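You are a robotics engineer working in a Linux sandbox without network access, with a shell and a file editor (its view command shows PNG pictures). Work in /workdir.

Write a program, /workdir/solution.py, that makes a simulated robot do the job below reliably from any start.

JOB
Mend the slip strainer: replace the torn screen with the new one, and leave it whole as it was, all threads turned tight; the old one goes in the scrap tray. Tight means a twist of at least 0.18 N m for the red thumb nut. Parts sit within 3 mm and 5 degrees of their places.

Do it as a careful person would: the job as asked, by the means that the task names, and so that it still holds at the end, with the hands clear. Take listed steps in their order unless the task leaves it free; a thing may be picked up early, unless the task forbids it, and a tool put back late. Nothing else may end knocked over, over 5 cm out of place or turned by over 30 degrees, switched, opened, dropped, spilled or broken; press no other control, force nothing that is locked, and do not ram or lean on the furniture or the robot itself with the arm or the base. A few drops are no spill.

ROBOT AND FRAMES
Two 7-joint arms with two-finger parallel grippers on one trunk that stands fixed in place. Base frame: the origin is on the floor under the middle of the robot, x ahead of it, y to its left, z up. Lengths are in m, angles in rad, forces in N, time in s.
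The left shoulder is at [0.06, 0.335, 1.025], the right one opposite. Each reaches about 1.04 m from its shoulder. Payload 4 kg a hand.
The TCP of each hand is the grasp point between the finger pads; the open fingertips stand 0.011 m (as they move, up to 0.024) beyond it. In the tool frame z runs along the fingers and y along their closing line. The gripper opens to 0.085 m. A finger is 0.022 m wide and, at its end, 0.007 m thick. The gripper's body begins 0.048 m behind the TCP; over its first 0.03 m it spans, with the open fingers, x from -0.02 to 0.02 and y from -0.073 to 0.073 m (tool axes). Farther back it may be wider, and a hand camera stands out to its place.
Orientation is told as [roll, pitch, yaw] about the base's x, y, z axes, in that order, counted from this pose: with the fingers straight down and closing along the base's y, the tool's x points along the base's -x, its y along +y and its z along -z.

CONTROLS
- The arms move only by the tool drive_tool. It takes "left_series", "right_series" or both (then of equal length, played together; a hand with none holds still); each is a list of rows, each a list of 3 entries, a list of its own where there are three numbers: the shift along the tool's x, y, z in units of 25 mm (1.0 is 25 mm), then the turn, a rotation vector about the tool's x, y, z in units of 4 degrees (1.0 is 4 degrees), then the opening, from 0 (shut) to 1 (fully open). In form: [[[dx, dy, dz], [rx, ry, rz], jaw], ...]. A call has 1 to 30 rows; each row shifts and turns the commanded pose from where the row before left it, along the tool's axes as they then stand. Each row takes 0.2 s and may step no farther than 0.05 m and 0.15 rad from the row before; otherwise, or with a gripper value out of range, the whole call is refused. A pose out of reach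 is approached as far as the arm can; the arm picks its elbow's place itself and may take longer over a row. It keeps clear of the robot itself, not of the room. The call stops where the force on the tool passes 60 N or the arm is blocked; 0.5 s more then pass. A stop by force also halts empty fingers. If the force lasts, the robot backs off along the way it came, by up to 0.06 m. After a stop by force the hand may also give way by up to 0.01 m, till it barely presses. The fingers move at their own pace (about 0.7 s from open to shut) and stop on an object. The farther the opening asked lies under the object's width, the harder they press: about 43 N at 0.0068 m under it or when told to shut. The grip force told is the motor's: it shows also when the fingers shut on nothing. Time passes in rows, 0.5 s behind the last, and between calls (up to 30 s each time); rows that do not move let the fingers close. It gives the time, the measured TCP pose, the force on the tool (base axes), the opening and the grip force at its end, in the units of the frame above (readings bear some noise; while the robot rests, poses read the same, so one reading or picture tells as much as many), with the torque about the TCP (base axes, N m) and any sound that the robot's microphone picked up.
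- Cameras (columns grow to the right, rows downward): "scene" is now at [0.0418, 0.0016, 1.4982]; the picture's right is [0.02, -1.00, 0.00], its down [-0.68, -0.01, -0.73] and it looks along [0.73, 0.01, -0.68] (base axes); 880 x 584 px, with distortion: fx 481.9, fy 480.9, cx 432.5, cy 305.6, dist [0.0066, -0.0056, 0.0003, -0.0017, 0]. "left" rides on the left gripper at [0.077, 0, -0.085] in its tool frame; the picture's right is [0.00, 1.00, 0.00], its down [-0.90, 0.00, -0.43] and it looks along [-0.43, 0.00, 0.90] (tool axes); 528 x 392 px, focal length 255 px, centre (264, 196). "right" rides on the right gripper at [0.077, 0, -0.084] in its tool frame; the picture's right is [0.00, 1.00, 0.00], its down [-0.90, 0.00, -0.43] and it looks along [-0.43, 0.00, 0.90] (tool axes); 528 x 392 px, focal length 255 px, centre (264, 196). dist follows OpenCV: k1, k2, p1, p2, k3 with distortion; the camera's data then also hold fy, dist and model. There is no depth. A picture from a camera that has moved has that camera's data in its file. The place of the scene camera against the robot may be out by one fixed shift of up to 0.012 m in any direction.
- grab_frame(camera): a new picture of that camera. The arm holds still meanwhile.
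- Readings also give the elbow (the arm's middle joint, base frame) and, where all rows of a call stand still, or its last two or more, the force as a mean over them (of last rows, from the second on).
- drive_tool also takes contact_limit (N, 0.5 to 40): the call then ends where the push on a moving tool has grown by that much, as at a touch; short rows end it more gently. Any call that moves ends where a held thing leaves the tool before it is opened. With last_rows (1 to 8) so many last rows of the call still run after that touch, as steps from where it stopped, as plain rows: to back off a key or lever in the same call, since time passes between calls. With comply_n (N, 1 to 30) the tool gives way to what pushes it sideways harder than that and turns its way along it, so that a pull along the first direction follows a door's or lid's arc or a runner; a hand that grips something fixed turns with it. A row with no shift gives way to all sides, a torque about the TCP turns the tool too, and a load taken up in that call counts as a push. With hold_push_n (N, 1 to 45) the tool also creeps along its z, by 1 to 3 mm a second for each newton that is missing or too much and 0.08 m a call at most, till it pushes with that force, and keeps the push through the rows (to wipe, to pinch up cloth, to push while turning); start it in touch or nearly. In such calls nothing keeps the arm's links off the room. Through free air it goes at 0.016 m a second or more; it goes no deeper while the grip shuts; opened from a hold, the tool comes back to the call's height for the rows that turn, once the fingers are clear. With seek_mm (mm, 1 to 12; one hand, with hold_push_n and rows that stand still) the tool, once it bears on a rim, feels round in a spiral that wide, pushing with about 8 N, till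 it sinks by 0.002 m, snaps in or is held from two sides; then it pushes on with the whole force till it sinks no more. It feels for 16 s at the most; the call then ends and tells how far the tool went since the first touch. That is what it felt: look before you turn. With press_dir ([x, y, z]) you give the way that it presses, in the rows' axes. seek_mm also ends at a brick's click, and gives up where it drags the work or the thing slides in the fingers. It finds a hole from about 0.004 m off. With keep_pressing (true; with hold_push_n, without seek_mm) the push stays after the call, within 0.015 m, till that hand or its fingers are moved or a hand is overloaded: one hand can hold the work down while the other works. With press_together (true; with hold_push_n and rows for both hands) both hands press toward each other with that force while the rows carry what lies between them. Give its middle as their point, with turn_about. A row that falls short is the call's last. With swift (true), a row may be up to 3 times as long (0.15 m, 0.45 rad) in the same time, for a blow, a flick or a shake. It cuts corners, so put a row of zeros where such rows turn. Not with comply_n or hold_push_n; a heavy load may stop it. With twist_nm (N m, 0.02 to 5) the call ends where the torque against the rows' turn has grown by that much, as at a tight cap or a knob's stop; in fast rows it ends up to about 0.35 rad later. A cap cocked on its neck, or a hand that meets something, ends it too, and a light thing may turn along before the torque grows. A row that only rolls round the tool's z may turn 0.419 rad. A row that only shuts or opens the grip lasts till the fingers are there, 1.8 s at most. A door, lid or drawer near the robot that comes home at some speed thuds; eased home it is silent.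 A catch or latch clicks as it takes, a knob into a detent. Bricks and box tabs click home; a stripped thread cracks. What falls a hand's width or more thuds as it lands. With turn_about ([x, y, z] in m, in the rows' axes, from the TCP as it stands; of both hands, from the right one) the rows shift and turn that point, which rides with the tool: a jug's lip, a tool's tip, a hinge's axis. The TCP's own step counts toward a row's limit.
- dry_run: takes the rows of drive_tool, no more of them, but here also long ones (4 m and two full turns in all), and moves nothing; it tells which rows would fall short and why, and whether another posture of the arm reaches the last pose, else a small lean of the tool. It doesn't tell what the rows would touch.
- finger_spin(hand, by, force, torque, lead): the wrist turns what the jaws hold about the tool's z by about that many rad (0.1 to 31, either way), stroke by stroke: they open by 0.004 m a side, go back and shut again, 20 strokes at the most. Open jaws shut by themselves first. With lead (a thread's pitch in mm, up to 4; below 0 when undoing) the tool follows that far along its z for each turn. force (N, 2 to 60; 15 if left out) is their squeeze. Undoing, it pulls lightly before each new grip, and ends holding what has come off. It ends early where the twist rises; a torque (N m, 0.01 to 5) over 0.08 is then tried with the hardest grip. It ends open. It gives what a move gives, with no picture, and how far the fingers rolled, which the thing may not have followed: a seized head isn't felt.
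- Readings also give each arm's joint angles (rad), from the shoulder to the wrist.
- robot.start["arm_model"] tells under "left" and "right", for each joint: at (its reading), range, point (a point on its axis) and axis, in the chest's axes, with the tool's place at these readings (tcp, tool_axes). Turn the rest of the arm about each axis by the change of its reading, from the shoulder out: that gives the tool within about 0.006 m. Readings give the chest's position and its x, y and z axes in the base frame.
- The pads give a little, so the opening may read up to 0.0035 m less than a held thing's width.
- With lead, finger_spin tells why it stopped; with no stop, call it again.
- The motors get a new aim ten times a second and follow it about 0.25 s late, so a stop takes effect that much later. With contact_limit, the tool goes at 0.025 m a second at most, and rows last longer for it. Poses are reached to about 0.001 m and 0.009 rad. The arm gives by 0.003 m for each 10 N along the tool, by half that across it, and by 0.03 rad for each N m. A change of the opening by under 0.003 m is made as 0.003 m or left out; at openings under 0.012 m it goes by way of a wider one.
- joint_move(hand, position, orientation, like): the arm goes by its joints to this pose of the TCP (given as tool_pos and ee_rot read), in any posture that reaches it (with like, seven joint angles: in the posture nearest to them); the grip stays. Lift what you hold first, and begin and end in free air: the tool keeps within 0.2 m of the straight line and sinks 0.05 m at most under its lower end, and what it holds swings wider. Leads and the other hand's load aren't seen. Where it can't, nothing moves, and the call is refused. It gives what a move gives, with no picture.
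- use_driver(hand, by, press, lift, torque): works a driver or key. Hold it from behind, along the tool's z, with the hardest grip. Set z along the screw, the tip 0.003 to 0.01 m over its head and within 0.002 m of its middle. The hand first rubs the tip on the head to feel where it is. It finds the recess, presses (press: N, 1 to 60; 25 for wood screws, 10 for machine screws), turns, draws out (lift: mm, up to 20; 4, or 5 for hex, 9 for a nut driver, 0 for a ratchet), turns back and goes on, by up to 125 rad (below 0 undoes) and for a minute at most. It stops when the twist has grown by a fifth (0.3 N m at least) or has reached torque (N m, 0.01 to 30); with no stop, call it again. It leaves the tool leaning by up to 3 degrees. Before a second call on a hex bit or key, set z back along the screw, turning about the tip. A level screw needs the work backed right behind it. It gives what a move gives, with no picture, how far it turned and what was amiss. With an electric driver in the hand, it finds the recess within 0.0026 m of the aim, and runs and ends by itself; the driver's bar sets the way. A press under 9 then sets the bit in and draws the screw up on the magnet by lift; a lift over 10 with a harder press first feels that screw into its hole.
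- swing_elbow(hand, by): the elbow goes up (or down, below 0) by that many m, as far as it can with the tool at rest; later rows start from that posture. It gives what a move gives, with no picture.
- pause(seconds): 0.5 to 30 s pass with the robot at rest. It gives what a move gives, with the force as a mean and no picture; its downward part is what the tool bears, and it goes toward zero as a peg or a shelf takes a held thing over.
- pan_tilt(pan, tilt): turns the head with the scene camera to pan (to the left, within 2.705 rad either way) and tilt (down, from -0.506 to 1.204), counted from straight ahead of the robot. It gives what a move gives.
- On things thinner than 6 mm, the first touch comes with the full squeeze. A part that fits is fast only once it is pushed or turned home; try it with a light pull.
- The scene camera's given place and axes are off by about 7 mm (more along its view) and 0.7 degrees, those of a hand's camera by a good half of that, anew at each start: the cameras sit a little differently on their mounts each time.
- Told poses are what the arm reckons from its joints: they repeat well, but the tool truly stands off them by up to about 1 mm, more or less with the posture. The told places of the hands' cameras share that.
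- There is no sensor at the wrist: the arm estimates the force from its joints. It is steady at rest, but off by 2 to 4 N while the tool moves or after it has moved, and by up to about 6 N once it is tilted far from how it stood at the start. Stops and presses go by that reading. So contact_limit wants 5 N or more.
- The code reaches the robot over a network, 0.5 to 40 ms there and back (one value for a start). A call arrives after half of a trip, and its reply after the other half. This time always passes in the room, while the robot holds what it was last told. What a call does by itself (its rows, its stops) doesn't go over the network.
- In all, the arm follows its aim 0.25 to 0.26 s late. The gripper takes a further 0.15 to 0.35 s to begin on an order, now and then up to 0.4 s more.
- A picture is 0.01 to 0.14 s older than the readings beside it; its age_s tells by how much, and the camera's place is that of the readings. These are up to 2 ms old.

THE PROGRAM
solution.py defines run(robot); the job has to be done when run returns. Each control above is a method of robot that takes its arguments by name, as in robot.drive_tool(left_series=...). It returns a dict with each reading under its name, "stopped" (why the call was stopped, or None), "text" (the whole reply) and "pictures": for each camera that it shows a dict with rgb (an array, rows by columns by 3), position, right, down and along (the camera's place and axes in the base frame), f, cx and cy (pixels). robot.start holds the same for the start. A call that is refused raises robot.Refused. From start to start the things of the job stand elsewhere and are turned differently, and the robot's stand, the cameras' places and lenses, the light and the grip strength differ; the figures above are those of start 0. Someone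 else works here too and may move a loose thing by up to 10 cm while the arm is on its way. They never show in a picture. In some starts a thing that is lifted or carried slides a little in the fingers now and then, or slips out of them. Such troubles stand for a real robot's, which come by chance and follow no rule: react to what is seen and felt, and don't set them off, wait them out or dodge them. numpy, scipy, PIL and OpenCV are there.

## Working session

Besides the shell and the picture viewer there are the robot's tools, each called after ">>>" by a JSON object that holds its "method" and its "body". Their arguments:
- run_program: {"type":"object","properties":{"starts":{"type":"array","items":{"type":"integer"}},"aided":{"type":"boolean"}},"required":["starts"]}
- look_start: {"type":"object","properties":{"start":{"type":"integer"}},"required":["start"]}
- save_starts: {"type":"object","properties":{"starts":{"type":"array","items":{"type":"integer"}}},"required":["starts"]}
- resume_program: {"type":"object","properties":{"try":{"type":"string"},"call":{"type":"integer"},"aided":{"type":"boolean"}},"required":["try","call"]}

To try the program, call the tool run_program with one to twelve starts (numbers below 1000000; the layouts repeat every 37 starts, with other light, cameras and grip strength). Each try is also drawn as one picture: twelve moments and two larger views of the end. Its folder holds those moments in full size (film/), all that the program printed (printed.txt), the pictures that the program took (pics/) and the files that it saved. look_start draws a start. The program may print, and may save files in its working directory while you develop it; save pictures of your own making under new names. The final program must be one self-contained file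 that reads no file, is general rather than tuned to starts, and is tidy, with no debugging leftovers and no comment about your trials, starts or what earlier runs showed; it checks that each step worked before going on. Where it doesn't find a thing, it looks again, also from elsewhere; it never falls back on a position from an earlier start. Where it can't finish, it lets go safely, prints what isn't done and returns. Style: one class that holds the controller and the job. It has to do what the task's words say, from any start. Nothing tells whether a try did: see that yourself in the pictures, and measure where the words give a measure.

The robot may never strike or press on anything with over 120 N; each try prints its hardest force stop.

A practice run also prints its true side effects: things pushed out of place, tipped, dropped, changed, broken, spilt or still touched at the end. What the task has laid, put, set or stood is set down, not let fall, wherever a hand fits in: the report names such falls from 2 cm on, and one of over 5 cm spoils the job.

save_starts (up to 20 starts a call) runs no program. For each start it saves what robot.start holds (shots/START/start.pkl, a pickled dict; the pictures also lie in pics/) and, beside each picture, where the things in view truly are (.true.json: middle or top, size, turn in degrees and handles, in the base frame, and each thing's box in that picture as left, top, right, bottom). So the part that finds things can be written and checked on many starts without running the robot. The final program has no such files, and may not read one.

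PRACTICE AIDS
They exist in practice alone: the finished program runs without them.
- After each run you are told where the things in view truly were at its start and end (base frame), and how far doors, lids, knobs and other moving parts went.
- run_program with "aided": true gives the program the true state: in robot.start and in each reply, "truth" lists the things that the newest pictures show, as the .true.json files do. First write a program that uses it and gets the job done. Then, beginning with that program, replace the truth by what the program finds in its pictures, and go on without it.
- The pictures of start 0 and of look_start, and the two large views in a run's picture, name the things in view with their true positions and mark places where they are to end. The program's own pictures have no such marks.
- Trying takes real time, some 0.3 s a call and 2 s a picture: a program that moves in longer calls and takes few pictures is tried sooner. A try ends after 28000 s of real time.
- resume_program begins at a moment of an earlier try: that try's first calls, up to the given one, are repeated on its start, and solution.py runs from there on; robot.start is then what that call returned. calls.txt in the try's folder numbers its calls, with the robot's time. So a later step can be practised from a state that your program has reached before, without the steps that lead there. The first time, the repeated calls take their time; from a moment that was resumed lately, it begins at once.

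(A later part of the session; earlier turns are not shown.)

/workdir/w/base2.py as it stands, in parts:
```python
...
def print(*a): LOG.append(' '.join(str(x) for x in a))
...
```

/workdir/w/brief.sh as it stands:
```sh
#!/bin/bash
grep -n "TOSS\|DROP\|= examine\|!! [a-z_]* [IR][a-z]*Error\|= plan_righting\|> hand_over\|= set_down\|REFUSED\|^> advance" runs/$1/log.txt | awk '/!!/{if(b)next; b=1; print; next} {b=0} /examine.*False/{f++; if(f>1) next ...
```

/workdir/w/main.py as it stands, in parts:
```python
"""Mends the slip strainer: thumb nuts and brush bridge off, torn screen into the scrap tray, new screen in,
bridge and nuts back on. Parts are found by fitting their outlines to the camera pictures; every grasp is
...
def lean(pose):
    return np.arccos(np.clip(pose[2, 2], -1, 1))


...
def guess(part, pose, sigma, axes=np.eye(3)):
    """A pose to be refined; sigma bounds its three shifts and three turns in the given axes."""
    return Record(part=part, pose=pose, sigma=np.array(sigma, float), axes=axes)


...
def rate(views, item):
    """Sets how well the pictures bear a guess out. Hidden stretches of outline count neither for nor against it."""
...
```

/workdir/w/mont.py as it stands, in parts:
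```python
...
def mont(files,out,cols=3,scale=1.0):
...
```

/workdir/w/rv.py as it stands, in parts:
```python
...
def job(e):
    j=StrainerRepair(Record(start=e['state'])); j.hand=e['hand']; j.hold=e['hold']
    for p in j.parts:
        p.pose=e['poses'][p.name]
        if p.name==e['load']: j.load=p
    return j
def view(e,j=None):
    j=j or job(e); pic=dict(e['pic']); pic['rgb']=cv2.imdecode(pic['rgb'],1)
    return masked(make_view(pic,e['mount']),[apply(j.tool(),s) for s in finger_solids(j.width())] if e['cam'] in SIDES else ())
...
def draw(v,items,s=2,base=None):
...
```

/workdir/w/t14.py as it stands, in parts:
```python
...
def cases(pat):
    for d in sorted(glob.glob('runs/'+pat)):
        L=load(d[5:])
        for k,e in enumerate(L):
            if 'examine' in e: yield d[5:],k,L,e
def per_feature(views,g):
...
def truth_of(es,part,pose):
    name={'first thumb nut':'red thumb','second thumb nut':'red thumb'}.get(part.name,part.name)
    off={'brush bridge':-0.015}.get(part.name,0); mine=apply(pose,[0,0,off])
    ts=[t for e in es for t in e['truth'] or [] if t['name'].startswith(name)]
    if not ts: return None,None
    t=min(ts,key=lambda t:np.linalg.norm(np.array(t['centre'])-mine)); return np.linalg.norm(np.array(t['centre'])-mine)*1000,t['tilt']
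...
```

```bash
cd /workdir; for s in 1071 1072 1073 1074 1075 1076 1077 1078; do echo "== $s"; w/brief.sh 028_start$s 125 | grep -v "nut\|set_down True" | awk '/examine.*True/{e++; if(e%2==1) next} {print}' | cut -d: -f1,2- | sed 's/brush bridge/B/; s/= examine/ex/; s/= plan_righting/PR/' | head -34; done
```

```text
== 1071
220:> advance B table
329:TOSS B [0.6757 0.2852 0.9905 y-79 l50.6]
360: ex B True [0.7314 0.1903 0.8003 y111 l6.2] ERR [-0.2, 0.3, -0.6] yaw 0.6 tilt 6 
361:> advance B table
461:TOSS B [0.6764 0.2833 0.8739 y103 l21.9]
488: ex B True [0.6801 0.2748 0.7960 y-85 l0.0] ERR [0.1, -0.2, 0.0] yaw 0.2 tilt 0 
523:TOSS B [0.6754 0.2853 0.8895 y-79 l41.8]
551: ex B True [0.7057 0.2742 0.7960 y-83 l0.0] ERR [-0.3, 0.2, 0.0] yaw -0.3 tilt 0 
587:TOSS B [0.6745 0.2847 0.9960 y-79 l53.1]
618: ex B True [0.7007 0.2463 0.7960 y-68 l0.0] ERR [0.7, 0.3, 0.0] yaw -0.3 tilt 0 
== 1072
227:> advance B table
351: ex B True [0.6603 -0.0760 0.7960 y-17 l0.0] ERR [0.3, 1.0, 0.0] yaw 0.0 tilt 0 
386:TOSS B [0.6027 -0.0730 0.8530 y100 l43.5]
412: ex B True [0.5878 -0.0446 0.8001 y-69 l5.7] ERR [0.6, 0.9, 0.1] yaw -0.8 tilt 6 
413:> advance B table
513:TOSS B [0.6199 -0.0666 0.9077 y-81 l50.8]
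540: ex B True [0.5987 -0.0187 0.8017 y-49 l9.7] ERR [0.5, 0.8, -0.1] yaw -0.5 tilt 10 
541:> advance B table
641:TOSS B [0.6211 -0.0701 0.9259 y-81 l29.2]
668: ex B True [0.6198 -0.0669 0.7960 y-70 l0.0] ERR [-0.2, 1.1, 0.0] yaw -0.3 tilt 0 
== 1073
222:> advance B table
331:TOSS B [0.6701 0.2360 0.8684 y-84 l35.7]
358: ex B True [0.6846 0.1953 0.7960 y-86 l0.0] ERR [-0.4, -0.7, 0.0] yaw 0.2 tilt 0 
394:TOSS B [0.6574 0.2300 0.9579 y-84 l37.9]
422: ex B True [0.6656 0.2178 0.7960 y-78 l0.0] ERR [-0.4, -0.2, 0.0] yaw 0.7 tilt 0 
458:TOSS B [0.6697 0.2329 1.0147 y-83 l49.2]
487: ex B True [0.6526 0.1996 0.7960 y-85 l0.0] ERR [-0.4, -0.4, 0.0] yaw 0.5 tilt 0 
522:TOSS B [0.6710 0.2342 1.0084 y-84 l42.6]
550: ex B True [0.6825 0.1579 0.8053 y131 l40.0] ERR [-0.1, -0.4, -0.2] yaw 7.2 tilt 40 
551:> advance B table
595: !! close_in  the B is not where it was
622: ex B True [0.6455 0.1751 0.8010 y134 l9.0] ERR [-0.7, 0.8, 0.2] yaw -0.0 tilt 9 
623:> advance B table
== 1074
230:> advance B table
330:TOSS B [0.6746 0.2679 1.0013 y102 l54.5]
357: ex B True [0.5975 0.1043 0.8348 y-21 l99.2] ERR [-164.2, 88.4, 64.2] yaw 58.3 tilt 125 
358:> advance B table
362: PR None 
363: !! pick  no hand can take the B where it lies
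390: ex B True [0.7342 0.0113 0.7632 y107 l125.6] ERR [-0.9, -1.0, -1.0] yaw 5.7 tilt 125 
391:> advance B table
395: PR left lean 1.74 
425: > hand_over B
535:TOSS B [0.6256 -0.0803 0.8610 y-81 l48.2]
562: ex B True [0.6449 -0.0243 0.8007 y-101 l8.7] ERR [-0.4, -0.4, -0.2] yaw 0.7 tilt 9 
563:> advance B table
662:TOSS B [0.5204 -0.0931 0.8659 y-81 l52.1]
676: ex B False [0.5204 -0.0931 0.8659 y-81 l52.1] ERR [157.6, -868.2, 827.7] yaw -54.3 tilt 117 
699: ex B False [0.4797 -0.1696 0.7695 y5 l157.5] ERR [128.4, -949.2, 754.4] yaw 32.5 tilt 117 
711: ex B True [0.6028 0.1067 0.8269 y-171 l93.6] ERR [234.2, -671.2, 798.9] yaw 35.8 tilt 117 
728:> advance B table
732: PR left lean 2.20 
749: !! close_in  the left hand met something on its way down
764: ex B True [0.6068 0.1148 0.8628 y88 l73.1] ERR [247.5, -655.5, 829.4] yaw -64.7 tilt 117 
777:> advance B table
781: PR left lean 1.09 
788: !! close_in  the B is not where it was
803: ex B True [0.5573 0.0972 0.8453 y7 l100.7] ERR [215.5, -680.2, 819.1] yaw 34.2 tilt 117 
817:> advance B table
839: !! close_in  the B is not where it was
854: ex B True [0.5781 0.0909 0.8563 y154 l77.9] ERR [237.6, -690.9, 824.2] yaw 1.4 tilt 117 
867:> advance B table
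876: !! close_in  the B is not where it was
892: ex B True [0.5703 0.1251 0.8378 y-105 l74.6] ERR [209.4, -672.1, 804.8] yaw -78.4 tilt 117 
904:> advance B table
908: PR right lean 1.62 
924: !! close_in  the B is not where it was
== 1075
229:> advance B table
329:TOSS B [0.6742 0.2732 0.8976 y100 l39.8]
356: ex B True [0.7100 0.2554 0.8036 y-115 l47.6] ERR [0.6, -0.4, 0.5] yaw -10.3 tilt 48 
357:> advance B table
361: PR None 
362: !! pick  no hand can take the B where it lies
389: ex B True [0.7102 0.2551 0.8036 y-115 l47.5] ERR [0.8, -0.7, 0.5] yaw -10.4 tilt 48 
390:> advance B table
394: PR None 
395: !! pick  no hand can take the B where it lies
422: ex B True [0.7101 0.2554 0.8036 y-115 l47.6] ERR [0.7, -0.4, 0.5] yaw -10.4 tilt 48 
423:> advance B table
427: PR None 
428: !! pick  no hand can take the B where it lies
455: ex B True [0.7101 0.2552 0.8034 y-115 l47.7] ERR [0.7, -0.5, 0.3] yaw -10.4 tilt 48 
456:> advance B table
460: PR None 
461: !! pick  no hand can take the B where it lies
488: ex B True [0.7099 0.2552 0.8035 y65 l47.6] ERR [0.5, -0.5, 0.4] yaw -10.3 tilt 48 
489:> advance B table
493: PR None 
494: !! pick  no hand can take the B where it lies
== 1076
228:> advance B table
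329:TOSS B [0.5386 0.1201 0.8826 y-62 l21.4]
360: ex B True [0.5061 0.1308 0.7960 y-54 l0.0] ERR [1.1, -0.2, 0.0] yaw 0.4 tilt 0 
394:TOSS B [0.5900 0.1452 0.8666 y-94 l36.6]
422: ex B True [0.5962 0.0932 0.7960 y63 l0.0] ERR [1.2, 0.2, 0.0] yaw -0.2 tilt 0 
458:TOSS B [0.5904 0.1439 0.8822 y86 l43.5]
484: ex B True [0.6162 0.1001 0.7960 y-84 l0.0] ERR [1.2, 0.1, 0.0] yaw 0.1 tilt 0 
520:TOSS B [0.5545 0.1488 0.8866 y-94 l34.6]
549: ex B True [0.6748 0.2117 0.7779 y140 l97.9] ERR [0.7, 0.1, -0.0] yaw -18.0 tilt 98 
550:> advance B table
554: PR left lean 1.71 
584: > hand_over B
== 1077
237:> advance B table
346:TOSS B [0.5743 0.2149 0.8904 y-87 l53.9]
373: ex B True [0.6067 0.1983 0.7960 y-75 l0.0] ERR [0.7, 0.3, 0.0] yaw 0.3 tilt 0 
408:TOSS B [0.5749 0.2167 0.8910 y-87 l15.6]
434: ex B True [0.5759 0.2176 0.7960 y-88 l0.0] ERR [-0.1, 0.6, 0.0] yaw -0.1 tilt 0 
470:TOSS B [0.5762 0.2197 0.9202 y-86 l37.6]
499: ex B True [0.6705 0.1849 0.7872 y-59 l85.9] ERR [-0.3, 0.5, -0.9] yaw 20.2 tilt 83 
500:> advance B table
504: PR left lean 1.49 
566: !! place  the B is not where it was set down
593: ex B True [0.5610 0.2203 0.7960 y-43 l0.0] ERR [0.0, 0.3, 0.0] yaw -0.1 tilt 0 
628:TOSS B [0.5737 0.2147 0.9101 y-87 l29.1]
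655: ex B True [0.5599 0.2127 0.7960 y-82 l0.0] ERR [-0.1, 0.7, 0.0] yaw -0.4 tilt 0 
== 1078
232:> advance B table
337:TOSS B [0.6602 0.1840 0.9210 y-86 l40.1]
365: ex B True [0.7304 0.0905 0.8037 y-60 l47.0] ERR [-0.2, -0.6, 0.5] yaw 10.9 tilt 48 
366:> advance B table
370: PR left lean 1.25 
379: !! close_in  the left hand met something on its way down
407: ex B True [0.7304 0.0907 0.8037 y-60 l47.2] ERR [-0.3, -0.4, 0.5] yaw 11.0 tilt 48 
408:> advance B table
412: PR None 
413: !! pick  no hand can take the B where it lies
439: ex B True [0.7302 0.0905 0.8037 y120 l47.1] ERR [-0.4, -0.6, 0.5] yaw 11.0 tilt 48 
440:> advance B table
444: PR None 
445: !! pick  no hand can take the B where it lies
471: ex B True [0.7305 0.0906 0.8035 y-60 l47.3] ERR [-0.2, -0.6, 0.4] yaw 11.1 tilt 48 
472:> advance B table
476: PR None 
477: !! pick  no hand can take the B where it lies
504: ex B True [0.7302 0.0907 0.8037 y-60 l47.1] ERR [-0.4, -0.4, 0.5] yaw 10.9 tilt 48 
505:> advance B table
509: PR None 
510: !! pick  no hand can take the B where it lies
```

```bash
cd /workdir; cat > w/t32.py <<'EOF'
from t14 import *
ims=[]
for d,want in (('028_start1075',[1]),('028_start1078',[1]),('028_start1073',[7]),('028_start1074',[1])):
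    C=list(cases(d))
    for n in want:
        _,k,L,e=C[n]; j=job(e); es=L[k-2:k+1]; p=e['after']['brush bridge']
        print(d,k,p[:3,3],'up in part frame',p[2,:3].round(2))
        ims+=[draw(view(a),[(j.bridge,p)],1) for a in es]
mont(ims,'w/a.png',3)
for d,k,L,e in cases('028*'):
    j=job(e); es=L[k-2:k+1]; p=e['after'].get('brush bridge')
    if p is None or e['examine']['part']!='brush bridge' or lean(p)<0.3: continue
    g=guess(j.bridge,p,[0]*6); V=[view(a) for a in es]; rate(V,g)
    print(d[-4:],k,'err %.0f'%truth_of(es,j.bridge,p)[0],'lean %.0f seen %.2f agr %.2f'%(np.degrees(lean(p)),g.seen,g.agreement),g.shares.round(2),per_feature(V,g)[:36])
EOF
python3 w/t32.py
```

```text
028_start1075 48 [0.71   0.2554 0.8036] up in part frame [ 0.52 -0.52  0.67]
028_start1078 49 [0.7304 0.0905 0.8037] up in part frame [-0.52 -0.52  0.68]
028_start1073 78 [0.6825 0.1579 0.8053] up in part frame [0.45 0.46 0.77]
028_start1074 48 [0.5975 0.1043 0.8348] up in part frame [-0.9  -0.41 -0.16]
1073 75 err 1 lean 40 seen 0.79 agr 0.99 [0.85 0.75 0.78] - 0.76 0.49 - 0.84 0.86 - - 0.89 - 0
1073 78 err 0 lean 40 seen 0.80 agr 0.99 [0.8  0.82 0.77] - 0.75 0.49 - 0.87 0.85 - - 0.83 - 0
1074 45 err 171 lean 92 seen 0.20 agr 0.91 [0.29 0.15 0.21] - 0.00 0.20 0.03 0.26 0.29 0.25 - 0.
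1074 48 err 197 lean 99 seen 0.17 agr 0.80 [0.07 0.15 0.27] - 0.18 0.08 0.13 0.22 0.02 0.25 - 0.
1074 51 err 2 lean 125 seen 0.68 agr 0.98 [0.66 0.66 0.74] - 0.73 0.49 0.55 0.73 - 0.74 - - - -
1074 54 err 2 lean 126 seen 0.74 agr 0.98 [0.72 0.75 0.77] - 0.62 0.43 0.58 0.84 - 0.85 - - - -
1074 92 err 1210 lean 52 seen 0.05 agr 0.27 [0.02 0.09 0.04] - 0.00 0.00 - 0.07 0.07 - - 0.14 - 0
1074 95 err 1219 lean 157 seen 0.10 agr 0.62 [0.06 0.23 0.05] - 0.11 0.00 0.00 0.17 - 0.14 - - - -
1074 98 err 1219 lean 157 seen 0.03 agr 0.11 [0.05 0.01 0.01] - 0.00 0.00 0.00 0.03 - 0.05 - - - -
1074 101 err 1069 lean 94 seen 0.21 agr 0.91 [0.16 0.32 0.17] - 0.27 0.11 0.06 0.25 0.25 0.21 - 0.
1074 104 err 1072 lean 103 seen 0.18 agr 0.85 [0.06 0.22 0.28] - 0.15 0.13 0.14 0.20 - 0.20 - - - -
1074 109 err 1086 lean 73 seen 0.19 agr 0.90 [0.05 0.17 0.29] - 0.12 0.10 0.00 0.24 0.25 0.12 - 0.
1074 112 err 1073 lean 77 seen 0.22 agr 0.71 [0.16 0.19 0.31] - 0.00 0.14 0.19 0.32 0.29 0.20 - 0.
1074 116 err 1086 lean 101 seen 0.18 agr 0.81 [0.13 0.33 0.16] - 0.00 0.05 0.04 0.28 0.59 0.20 - 1.
1074 119 err 1084 lean 72 seen 0.23 agr 0.88 [0.19 0.29 0.22] - 0.13 0.17 0.57 0.27 0.27 0.24 - 0.
1074 125 err 1101 lean 78 seen 0.22 agr 0.86 [0.11 0.29 0.3 ] - 0.00 0.05 0.00 0.30 0.45 0.14 - 0.
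1074 128 err 1087 lean 72 seen 0.20 agr 0.90 [0.12 0.3  0.23] - 0.13 0.16 - 0.23 0.22 - - 0.14 - 0
1074 132 err 1069 lean 75 seen 0.24 agr 0.76 [0.22 0.24 0.28] - 0.02 0.16 0.39 0.27 0.29 0.28 - 0.
1074 135 err 1083 lean 92 seen 0.22 agr 0.78 [0.26 0.2  0.22] - 0.04 0.24 0.30 0.24 0.46 0.17 - 0.
1075 45 err 1 lean 47 seen 0.76 agr 0.99 [0.83 0.71 0.73] - 0.81 0.35 - 0.86 0.79 - - 1.00 - 0
1075 48 err 1 lean 48 seen 0.73 agr 0.99 [0.74 0.69 0.75] - 0.79 0.35 - 0.82 0.76 - - 0.85 - 0
1075 51 err 1 lean 47 seen 0.77 agr 0.99 [0.82 0.71 0.76] - 0.79 0.32 - 0.85 0.85 - - 0.93 - 0
1075 54 err 1 lean 48 seen 0.74 agr 0.99 [0.75 0.69 0.76] - 0.79 0.35 - 0.85 0.75 - - 0.85 - 0
1075 57 err 1 lean 47 seen 0.76 agr 0.99 [0.79 0.71 0.77] - 0.81 0.31 - 0.88 0.82 - - 0.80 - 0
1075 60 err 1 lean 48 seen 0.73 agr 0.99 [0.74 0.66 0.78] - 0.79 0.35 - 0.83 0.76 - - 0.80 - 0
1075 63 err 1 lean 47 seen 0.76 agr 0.99 [0.81 0.68 0.76] - 0.82 0.29 - 0.86 0.82 - - 0.96 - 0
1075 66 err 1 lean 48 seen 0.74 agr 0.99 [0.75 0.7  0.76] - 0.77 0.36 - 0.85 0.76 - - 0.81 - 0
1075 69 err 1 lean 48 seen 0.75 agr 0.99 [0.77 0.7  0.76] - 0.80 0.28 - 0.86 0.79 - - 0.96 - 0
1075 72 err 1 lean 48 seen 0.73 agr 0.99 [0.74 0.71 0.75] - 0.80 0.37 - 0.84 0.75 - - 1.00 - 0
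1076 75 err 1 lean 98 seen 0.78 agr 0.99 [0.83 0.65 0.85] - 0.56 0.38 0.69 0.88 - 0.85 - - - -
1076 78 err 1 lean 98 seen 0.79 agr 0.99 [0.81 0.73 0.83] - 0.48 0.49 0.66 0.90 0.93 0.84 - 0.
1077 66 err 1 lean 84 seen 0.78 agr 0.99 [0.62 0.87 0.81] - 0.76 0.47 0.69 0.82 0.75 0.96 - 0.
1077 69 err 1 lean 86 seen 0.73 agr 0.98 [0.71 0.9  0.57] - 0.53 0.36 0.87 0.83 0.59 0.99 - 0.
1078 46 err 1 lean 48 seen 0.62 agr 0.98 [0.68 0.56 0.66] - 0.82 0.35 - 0.72 0.53 - - 0.90 - 0
1078 49 err 1 lean 47 seen 0.62 agr 0.98 [0.61 0.51 0.75] - 0.81 0.35 - 0.72 0.59 - - 0.64 - 0
1078 53 err 1 lean 47 seen 0.67 agr 0.99 [0.64 0.6  0.76] - 0.82 0.36 - 0.75 0.65 - - 0.75 - 0
1078 56 err 1 lean 47 seen 0.63 agr 0.98 [0.61 0.53 0.75] - 0.83 0.33 - 0.72 0.59 - - 0.65 - 0
1078 59 err 1 lean 47 seen 0.65 agr 0.98 [0.66 0.58 0.72] - 0.82 0.36 - 0.75 0.58 - - 0.81 - 0
1078 62 err 1 lean 47 seen 0.65 agr 0.98 [0.65 0.53 0.8 ] - 0.82 0.37 - 0.74 0.63 - - 0.83 - 0
1078 65 err 1 lean 47 seen 0.66 agr 0.98 [0.66 0.58 0.76] - 0.82 0.35 - 0.74 0.64 - - 0.80 - 0
1078 68 err 1 lean 47 seen 0.64 agr 0.98 [0.62 0.52 0.78] - 0.81 0.37 - 0.72 0.58 - - 0.69 - 0
1078 71 err 1 lean 48 seen 0.65 agr 0.98 [0.64 0.59 0.73] - 0.82 0.37 - 0.77 0.58 - - 0.78 - 0
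1078 74 err 1 lean 47 seen 0.63 agr 0.98 [0.62 0.5  0.79] - 0.82 0.37 - 0.72 0.60 - - 0.62 - 0
```

View /workdir/w/a.png

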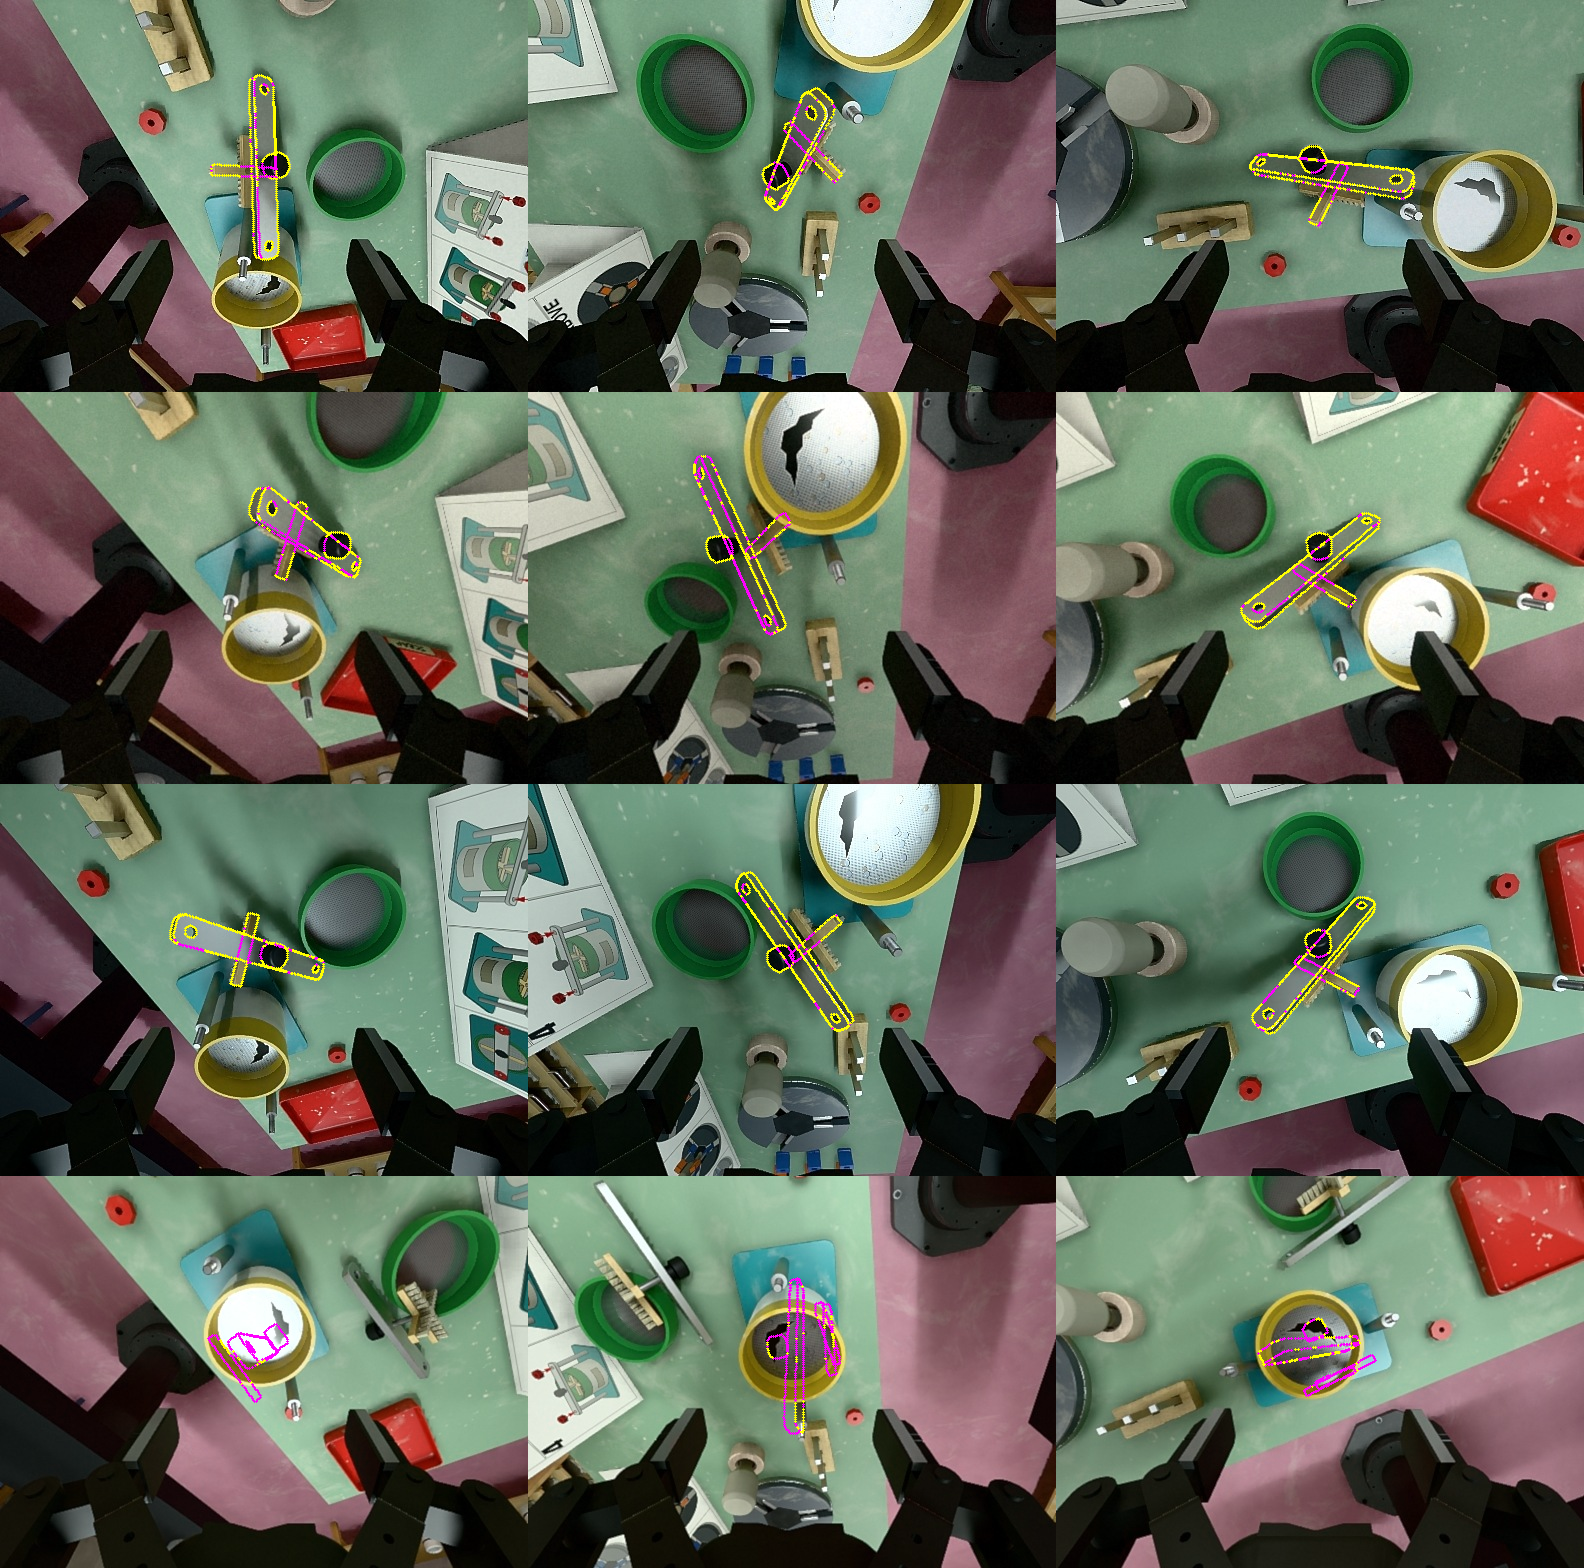

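```bash
cd /workdir; ls; ls w; wc -l w/main.py; cat w/build.sh
```

```text
pics
runs
shots
solution.py
start0
w
a.png
b.png
base0.py
base1.py
base2.py
bridge_cases.pkl
bridge_fit.pkl
brief.sh
build.sh
cand_a.pkl
cand_b.pkl
data.py
drops.py
dv.py
e.py
e1.py
e2.py
e3.py
ed.py
exp1.py
exp2.py
exp3.py
exp4.py
exp5.py
exp6.py
hook.py
ik.py
main.py
main_v1.py
main_v2.py
main_v3.py
main_v4.py
main_v5.py
main_v6.py
main_v7.py
mont.py
o1.txt
o2.txt
o3.txt
rv.py
sum.py
t1.py
t10.py
t11.py
t12.py
t13.py
t14.py
t15.py
t16.py
t17.py
t18.py
t19.py
t2.py
t20.py
t21.py
t22.py
t23.py
t24.py
t25.py
t26.py
t27.py
t28.py
t29.py
t3.py
t30.py
t31.py
t32.py
t4.py
t5.py
t6.py
t7.py
t8.py
t9.py
vis.py
1545 w/main.py
#!/bin/bash
cd /workdir
if [ "$1" = final ]; then cp w/main.py solution.py; else cat w/main.py w/hook.py > solution.py; [ -n "$1" ] && cat "$1" >> solution.py; fi
python3 -c "import solution" && rm -f log.txt && echo built
```

```bash
cd /workdir; sed -n 1,420p w/main.py
```

```text
"""Mends the slip strainer: thumb nuts and brush bridge off, torn screen into the scrap tray, new screen in,
bridge and nuts back on. Parts are found by fitting their outlines to the camera pictures; every grasp is
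planned against the arms' reach and a height map of the table, and every step is checked by eye or by feel."""
from contextlib import suppress
from itertools import pairwise
from types import SimpleNamespace as Record

import cv2
import numpy as np
from scipy.spatial import cKDTree
from scipy.spatial.transform import Rotation

# The robot
SIDES = {'left': 1, 'right': -1}
FINGERS_DOWN = np.diag([-1.0, 1.0, -1.0, 1.0])
FULL_OPENING = 0.085
UPPER_ARM, FOREARM, WRIST_TO_TCP = 0.42, 0.3143, 0.3095
EASY_REACH, FULL_REACH = 0.70, 0.731
LEAST_BEND, MOST_BEND = 0.25, 2.0
STEEPEST_HAND, EASY_TILT, SELF_RIGHTING = 1.0, 0.8, 0.65
MOUNT_SIGMA = {'left': [0.003, 0.003, 0.008, 0.007, 0.007, 0.007], 'right': [0.003, 0.003, 0.008, 0.007, 0.007, 0.007],
               'scene': [0.009, 0.009, 0.014, 0.013, 0.013, 0.013]}

# The table and its map
TABLE = 0.74
TABLE_CHROMA = np.array([-0.24, -0.17])
CELL = 0.005
CELLS = np.stack(np.meshgrid(np.arange(0.3, 1.15, CELL), np.arange(-0.65, 0.75, CELL), indexing='ij'), -1)
LOWEST_STRANGER, TALLEST_STRANGER = 0.06, 0.28
MEETING = np.array([0.59, 0.0, TABLE + 0.39])

# The strainer; heights count from the table
STUD_SPAN = 0.085
SCREEN_SEAT, BRIDGE_SEAT, NUT_SEAT, NUT_LEAD_IN = 0.087, 0.128, 0.136, 0.007
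PLATE_TOP, TRAY_FLOOR = 0.008, 0.004
THREAD_PITCH_MM = 1.25
RUNNING_TORQUE, TIGHTENING_TORQUE, LOOSENING_TORQUE = 0.08, 0.4, 0.6

UP = np.array([0.0, 0.0, 1.0])
HOPELESS = 30.0
MOST_STEPS = 36


# Geometry

def frame(place=(0, 0, 0), yaw=0.0, pitch=0.0, roll=0.0):
    pose = np.eye(4)
    pose[:3, :3] = Rotation.from_euler('xyz', [roll, pitch, yaw]).as_matrix()
    pose[:3, 3] = place
    return pose


def apply(pose, points):
    return np.asarray(points) @ pose[:3, :3].T + pose[:3, 3]


def shifted(pose, shift):
    new = pose.copy()
    new[:3, 3] += shift
    return new


def at_height(pose, z):
    return shifted(pose, (z - pose[2, 3]) * UP)


def nudged(pose, step, axes=np.eye(3)):
    """The pose shifted by step[:3] and turned about its own origin by step[3:], in the given axes."""
    new = shifted(pose, axes @ step[:3])
    new[:3, :3] = Rotation.from_rotvec(axes @ step[3:]).as_matrix() @ pose[:3, :3]
    return new


def distance(first, second):
    return np.linalg.norm(first[:3, 3] - second[:3, 3])


def turn(first, second):
    return np.arccos(np.clip((np.trace(first[:3, :3].T @ second[:3, :3]) - 1) / 2, -1, 1))


def lean(pose):
    return np.arccos(np.clip(pose[2, 2], -1, 1))


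def heading(pose):
    return np.arctan2(pose[1, 0] - pose[0, 1], pose[0, 0] + pose[1, 1])


def wrap(angle):
    return (angle + np.pi) % (2 * np.pi) - np.pi


def twin_nearest(pose, other, symmetry):
    """Of the poses that look alike, turned about their own z by multiples of symmetry, the one nearest the other."""
    angle = heading(np.linalg.inv(pose) @ other)
    return pose @ frame(yaw=round(angle / symmetry) * symmetry if symmetry else angle)


def ramp(value, zero, one):
    return np.clip((value - zero) / (one - zero), 0, 1)


def steps(limit, step):
    return np.arange(-round(limit / step), round(limit / step) + 1) * step


def circle(radius, z, sides=48, x=0.0, phase=0.0):
    angle = np.arange(sides) * 2 * np.pi / sides + phase
    return np.c_[x + radius * np.cos(angle), radius * np.sin(angle), np.full(sides, z)]


def rectangle(length, width, corner, z):
    arc = circle(corner, z, 24, phase=np.pi / 24)
    return arc + np.sign(arc) * [length / 2 - corner, width / 2 - corner, 0]


def prism(outline, bottom):
    return np.vstack([outline, outline * [1, 1, 0] + bottom * UP])


def block(*sections):
    """The corners of a solid between two level rectangles, each given as (x from, x to, y from, y to, z)."""
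    return np.array([(x, y, z) for x0, x1, y0, y1, z in sections for x in (x0, x1) for y in (y0, y1)])


# The arm and the gripper

def shoulder(hand):
    return np.array([0.06, 0.335 * SIDES[hand], 1.025])


def azimuth(hand, place):
    return np.arctan2(*(np.asarray(place) - shoulder(hand))[1::-1])


def hand_pose(place, yaw, pitch=0.0, roll=0.0):
    """The fingers pointing down at that yaw, then swung about the hand's level axes."""
    return frame(place, yaw) @ nudged(np.eye(4), [0, 0, 0, roll, pitch, 0]) @ FINGERS_DOWN


def backed(tool, gap, up=UP):
    """The hand pose drawn back by gap, as nearly along up as the open fingers allow."""
    way = up - tool[:3, 1] * (up @ tool[:3, 1])
    return shifted(tool, gap * way / np.linalg.norm(way))


def waiting_pose(hand):
    return hand_pose([0.36, 0.6 * SIDES[hand], 1.04], 1.5 * SIDES[hand])


def wrist_offset(hand, tool):
    return tool[:3, 3] - WRIST_TO_TCP * tool[:3, 2] - shoulder(hand)


def wrist_bend(hand, tool):
    """How far the hand is bent down from the forearm, with the elbow up."""
    offset = wrist_offset(hand, tool)
    span, outward = np.linalg.norm(offset), offset * [1, 1, 0] / np.linalg.norm(offset[:2])
    fold = np.arccos(np.clip((span ** 2 + FOREARM ** 2 - UPPER_ARM ** 2) / (2 * span * FOREARM), -1, 1))
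    slope = np.arcsin(offset[2] / span) - fold
    return slope - np.arctan2(tool[2, 2], tool[:3, 2] @ outward)


def middle_yaw(hand, place):
    """The hand's yaw over that place with the last joint in the middle of its range."""
    return azimuth(hand, place) + SIDES[hand] * (np.pi - 0.3)


def wrist_wind(hand, tool):
    """How far the last joint stands from the middle of its range."""
    return abs(wrap(heading(tool @ FINGERS_DOWN) - middle_yaw(hand, tool[:3, 3])))


def hand_angles(tool, near_yaw):
    """Yaw, pitch and roll of a hand pose, the yaw within half a turn of near_yaw."""
    yaw = near_yaw + wrap(heading(tool @ FINGERS_DOWN) - near_yaw)
    roll, pitch, _ = Rotation.from_matrix((frame(yaw=-yaw) @ tool @ FINGERS_DOWN)[:3, :3]).as_rotvec()
    return np.array([yaw, pitch, roll])


def too_far(hand, tool, reach=FULL_REACH):
    """Whether the arm is too short, or so stretched that the wrist cannot bend far enough."""
    span = np.linalg.norm(wrist_offset(hand, tool))
    return span > reach or (span > 0.64 and wrist_bend(hand, tool) > MOST_BEND)


def too_near(hand, tool):
    """Whether the elbow comes to stand over the shoulder, where the first joint may wind round to its end."""
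    return np.linalg.norm(wrist_offset(hand, tool) - UPPER_ARM * UP) < FOREARM + 0.05


def is_workable(hand, tool, lift):
    """Whether the arm can take this pose and lift the hand from it by so much."""
    lifted = shifted(tool, lift * UP)
    return (wrist_wind(hand, tool) < 2.5 and lean(tool @ FINGERS_DOWN) < STEEPEST_HAND
            and wrist_bend(hand, tool) > LEAST_BEND
            and not (too_far(hand, tool) or too_far(hand, lifted) or too_near(hand, lifted)))


def within_reach(hand, tool, reach=FULL_REACH):
    """The pose, shifted level toward the shoulder or away from it as far as the arm needs."""
    outward = wrist_offset(hand, tool) * [1, 1, 0]
    outward *= 0.002 / np.linalg.norm(outward)
    while too_far(hand, tool, reach) and wrist_offset(hand, tool) @ outward > 0.0004:
        tool = shifted(tool, -outward)
    while too_near(hand, tool):
        tool = shifted(tool, outward)
    return tool


def finger_tip(width):
    """How far the fingertips stand beyond the TCP at this opening."""
    return np.sqrt(0.0568 ** 2 - (width / 2 - 0.0054) ** 2) - 0.0325


def finger_solids(width):
    """The fingers, their links and the palm at this opening, in the tool frame."""
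    half, tip = width / 2, finger_tip(width)
    finger = [block((-0.011, 0.011, half, half + 0.008, tip), (-0.011, 0.011, half, half + 0.008, tip - 0.038)),
              block((-0.011, 0.011, half + 0.004, half + 0.013, tip - 0.018),
                    (-0.014, 0.014, half + 0.002, half + 0.027, tip - 0.047)),
              block((-0.02, 0.02, half + 0.001, half + 0.013, tip - 0.045), (-0.02, 0.02, 0.007, 0.02, -0.085)),
              block((-0.014, 0.014, half + 0.012, half + 0.03, tip - 0.044), (-0.014, 0.014, 0.045, 0.073, -0.092))]
    palm = block((-0.038, 0.038, -0.045, 0.045, -0.08), (-0.038, 0.038, -0.045, 0.045, -0.085))
    return finger + [solid * [1, -1, 1] for solid in finger] + [palm]


def gripper_points(width):
    """Points throughout the gripper, its camera and the wrist, in the tool frame."""
    camera = block((0.05, 0.105, -0.025, 0.025, -0.072), (0.04, 0.115, -0.025, 0.025, -0.125))
    back = block((-0.061, -0.035, -0.023, 0.023, -0.08), (-0.061, -0.035, -0.023, 0.023, -0.135))
    wrist = block((-0.045, 0.088, -0.048, 0.048, -0.135), (-0.045, 0.075, -0.05, 0.05, -0.22))
    mix = np.array([[1, 0], [2 / 3, 1 / 3], [1 / 3, 2 / 3], [0, 1]])
    solids = finger_solids(width) + [camera, back, wrist]
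    return np.vstack([np.kron(mix, np.kron(mix, mix)) @ solid for solid in solids])


# The parts. Features are outlines to look for: the silhouette of a 'solid' or what shows through a 'hole', with the
# colour on its inner side (None for any edge). Marks are points that have a colour or, with a negative weight, lie
# just beside it. Sites are places to pinch.

def feature(kind, colour, *loops, facing=0, upright=None):
    """An outline. With facing 1 or -1 it shows only from the part's top or from its underside; with upright True or
    False it is used only while the part is, or is not, about upright."""
    return Record(kind=kind, colour=colour, loops=loops, facing=facing, upright=upright)


def site(pose, depth, swing, cost=0.0):
    """The pads close along the pose's y and reach depth past its origin, coming from within swing of its z."""
    return Record(pose=pose, depth=depth, swing=swing, cost=cost)


def make_part(name, features, solids, foot=0.0, symmetry=np.pi, marks=(), least=(0.14, 0.7), **handling):
    """A part; a fit counts only with at least that share of its outlines seen and that agreement."""
    return Record(name=name, features=features, solids=solids, foot=foot, symmetry=symmetry, marks=marks,
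                  least=least, pose=None, seat=None, **handling)


def grasps(part, up):
    """The costs and tool poses, in the part's frame, of all its grasps by a hand that comes from about that side."""
    for place in part.sites:
        x, _, z = up @ place.pose[:3, :3]
        level = np.arctan2(x, z)
        for pitch in part.pitches:
            if abs(level + pitch) < place.swing:
                reach = (place.depth - 0.011 * abs(np.sin(pitch))) / np.cos(pitch)
                yield place.cost, place.pose @ frame(pitch=level + pitch) @ FINGERS_DOWN @ frame((reach - 0.0235) * UP)


def second_grasp(part, first):
    """The cost and tool pose of the best grasp from the part's top while another hand holds it at the first."""
    holder, taker = cKDTree(apply(first, gripper_points(part.width[1]))), gripper_points(part.opening)
    return min(((cost + lean(grasp @ FINGERS_DOWN) + 1000 * max(0.012 - holder.query(apply(grasp, taker))[0].min(), 0),
                 grasp) for cost, grasp in grasps(part, UP)), key=lambda choice: choice[0])


def body_points(part):
    corners = np.vstack([solid[::max(len(solid) // 16, 1)] for solid in part.solids])
    return np.vstack([corners * [k, k, 1] for k in (1, 0.75, 0.5, 0.25)])


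def clearance(part, pose):
    """How far the part's lowest point is above the table."""
    return apply(pose, np.vstack(part.solids))[:, 2].min() - TABLE


def make_stand():
    plate = rectangle(0.2088, 0.1291, 0.0129, 0.0067)
    posts = [prism(circle(0.008, 0.142, 8, x), 0) for x in (-STUD_SPAN, STUD_SPAN)]
    return make_part('strainer stand', [feature('solid', 'teal', prism(plate, 0))],
                     [prism(plate, 0), prism(circle(0.0575, 0.075, 16), 0)] + posts)


def make_tray():
    rim = rectangle(0.168, 0.168, 0.0092, 0.0274)
    wall = block((0.08, 0.084, -0.084, 0.084, 0), (0.08, 0.084, -0.084, 0.084, 0.028))
    return make_part('scrap tray', [feature('solid', 'red', rim, rectangle(0.16, 0.16, 0.0092, 0))],
                     [prism(rim * [1, 1, 0.15], 0)] + [apply(frame(yaw=k * np.pi / 2), wall) for k in range(4)],
                     symmetry=np.pi / 2)


def make_screen(name, colour):
    outer, inner = circle(0.0575, 0.02), circle(0.0533, 0.02)
    features = [feature('solid', colour, prism(outer, -0.0113), circle(0.0512, -0.02)),
                feature('hole', colour, inner, circle(0.0488, -0.016), facing=1),
                feature('solid', None, outer), feature('solid', 'darker', inner, facing=1)]
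    marks = [(colour, prism(circle(0.0555, 0.017, 16), -0.009), 1.0), (colour, circle(0.068, 0.02, 16), -0.5)]
    sites = [site(frame(yaw=k * np.pi / 12) @ frame([0.0554, 0, 0.02], yaw), 0.024, 0.9)
             for k in range(24) for yaw in (-np.pi / 2, np.pi / 2)]
    wall = block((0.053, 0.056, -0.015, 0.015, 0.02), (0.053, 0.056, -0.015, 0.015, -0.011))
    solids = [prism(circle(0.0512, -0.016, 16), -0.02)] + [apply(frame(yaw=k * np.pi / 6), wall) for k in range(12)]
    return make_part(name, features, solids, foot=0.02, symmetry=0.0, marks=marks, sites=sites,
                     pitches=(0.0, 0.3, 0.45, 0.6, 0.8), width=(0.002, 0.009), opening=0.022, lift=0.09, hover=0.038,
                     entry=0.018)


def make_bridge():
    bar, slab = rectangle(0.198, 0.0268, 0.0084, 0), prism(rectangle(0.198, 0.026, 0.0084, 0), -0.01)
    knob = np.vstack([prism(circle(0.0124, 0.0226, 24), 0.009), circle(0.0104, 0.0246, 24)])
    arm, brush = (block(*[(-0.0055, 0.0055, -0.0437, 0.0437, z) for z in (-0.038, low)]) for low in (-0.045, -0.056))
    features = [feature('solid', 'grey', prism(bar, -0.002), upright=True), feature('solid', 'black', knob),
                feature('solid', 'wood', arm), feature('solid', 'wood', arm[:, [1, 0, 2]], facing=-1),
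                feature('solid', None, slab, upright=False),
                feature('solid', None, slab[:len(bar)], facing=1, upright=False),
                feature('solid', None, slab[len(bar):], facing=-1, upright=False)]
    for x in (-STUD_SPAN, STUD_SPAN):
        features += [feature('hole', 'grey', circle(0.0053, 0, 16, x), circle(0.0053, -0.002, 16, x), upright=True),
                     feature('solid', None, circle(0.0053, 0, 16, x), facing=1)]
    strip = np.array([(x, y, -0.002) for x in steps(0.092, 0.023) for y in (-0.009, 0.009) if x])
    cross = np.vstack([circle(radius, -0.043, 4) for radius in (0.024, 0.039)])
    marks = [('grey', strip, 1.0), ('grey', strip * [1, 2.4, 1], -0.7), ('wood', cross, 0.6),
             ('black', circle(0.007, 0.017, 4), 0.4), ('black', circle(0.022, 0.017, 4), -0.3)]
    halves = [frame(yaw=yaw) for yaw in (0, np.pi)]
    sites = [site(frame(-0.003 * UP) @ half, 0.021, 1.1) for half in halves]
    sites += [site(end @ frame([0, 0.031, -0.046], np.pi / 2, 0.75 * np.pi) @ half, 0.009, 1.2)
              for end in halves for half in halves]
    return make_part('brush bridge', features, [slab, knob, brush, brush[:, [1, 0, 2]]], foot=0.056,
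                     marks=marks, sites=sites, pitches=(-0.3, 0.0, 0.25, 0.45, 0.6), width=(0.005, 0.034),
                     opening=0.047, lift=0.085, hover=0.06, entry=0.034)


def make_nut(name):
    top, underside, collar = circle(0.0148, 0.008, 8), circle(0.0148, -0.0026, 8), circle(0.008, -0.008, 16)
    features = [feature('solid', 'red', top, underside), feature('solid', None, top, facing=1),
                feature('solid', 'darker', circle(0.00415, 0.008, 8), facing=1),
                feature('solid', 'yellow', prism(collar, -0.0035), facing=-1),
                feature('solid', 'darker', circle(0.0047, -0.008, 8), facing=-1)]
    marks = [('red', prism(circle(0.012, 0.006, 8), -0.001), 1.0), ('red', circle(0.022, 0.003, 8), -1.3),
             ('yellow', circle(0.006, -0.008, 4), 0.3)]
    sites = [site(frame(yaw=k * np.pi / 12), 0.006, 2 * np.pi, 3.0 * (k % 3 > 0)) for k in range(24)]
    return make_part(name, features, [np.vstack([top, underside, collar])], foot=0.008, symmetry=np.pi / 4, marks=marks,
                     least=(0.33, 0.89), sites=sites, pitches=(-0.4, 0.0, 0.3, 0.55, 0.8), width=(0.022, 0.034),
                     opening=0.045, lift=0.02, hover=0.03, entry=0.013, tight=False)


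def assembly(stand, parts):
    """The stand with these parts on their seats, as one thing to look for."""
    features = stand.features + [feature(item.kind, item.colour, *[apply(part.seat, loop) for loop in item.loops])
                                 for part in parts for item in part.features[:1]]
    return make_part('strainer', features, stand.solids)


# Pictures

def colour_maps(rgb):
    """For each material, how much each pixel looks like it. The table serves as the white balance."""
    image = cv2.GaussianBlur(rgb.astype(np.float32), (0, 0), 0.7)
    log = np.log(image + 8)
    chroma = np.dstack([log[..., 0] - log[..., 1], log[..., 2] - log[..., 1]])
    light = image.max(axis=2)
    cast, level = np.array([0.0, -0.03]), 160.0
    for radius in (0.16, 0.1, 0.06):
        table = (np.linalg.norm(chroma - TABLE_CHROMA - cast, axis=2) < radius) & (light > 70)
        if table.sum() > 2000:
            cast, level = np.median(chroma[table], axis=0) - TABLE_CHROMA, float(np.median(light[table]))
    a, b = np.moveaxis(chroma - cast.astype(np.float32), 2, 0)
    hue, strength, lit = np.degrees(np.arctan2(b, a)), np.hypot(a, b), ramp(light, 15, 30)
    vivid = ramp(strength - 0.2 * ramp(light / level, 0.9, 0.45), 0.33, 0.45)

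    def near(middle, spread):
        return ramp(np.abs((hue - middle + 180) % 360 - 180), spread + 8, spread) * lit

    return {'red': near(-14, 20) * ramp(strength, 0.3, 0.6),
            'green': near(-150, 13) * vivid,
            'yellow': near(-84, 12) * ramp(strength, 0.25, 0.55),
            'wood': near(-74, 14) * ramp(strength, 0.15, 0.28) * ramp(strength, 1.0, 0.7),
            'teal': near(176, 14) * ramp(strength, 0.12, 0.25),
            'grey': ramp(np.maximum(strength * 0.7, -a - 0.7 * b - 0.03), 0.22, 0.12),
            'black': ramp(light, 70, 40),
            'darker': -1.5 * np.log(image.sum(axis=2) + 20),
            'table': near(-140, 18) * ramp(-a, 0.12, 0.18) * (1 - vivid)}


def make_view(picture, mount):
    """A picture with its camera's pose, its colour maps and a mask of what is clear to see."""
    given = np.eye(4)
    given[:3] = np.c_[picture['right'], picture['down'], picture['along'], picture['position']]
    return Record(pose=given @ mount, image=picture['rgb'].astype(np.float32), maps=colour_maps(picture['rgb']),
                  focal=np.array([picture['f'], picture.get('fy', picture['f'])]), dist=picture.get('dist'),
                  centre=np.array([picture['cx'], picture['cy']]) - 0.5, clear=np.float32(1))


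def masked(view, solids):
    """The view with its border and these solids blanked out."""
    clear = np.ones(view.image.shape[:2], np.uint8)
    for corners in solids:
        cv2.fillConvexPoly(clear, cv2.convexHull(project(view, corners).astype(np.int32)), 0)
    return Record(**{**vars(view), 'clear': view.clear * cv2.erode(clear, np.ones((5, 5), np.uint8), borderValue=0)})


def project(view, points, camera=None):
    camera = view.pose if camera is None else camera
    local = (points - camera[:3, 3]) @ camera[:3, :3]
    plane = np.clip(local[..., :2] / np.maximum(local[..., 2:], 0.005), -8, 8)
    if view.dist is not None:
        k1, k2, p1, p2 = view.dist[:4]
        x, y = np.moveaxis(np.clip(plane, -1.3, 1.3), -1, 0)
        r2 = x * x + y * y
        plane = plane + np.stack([x * r2 * (k1 + k2 * r2) + 2 * p1 * x * y + p2 * (r2 + 2 * x * x),
```

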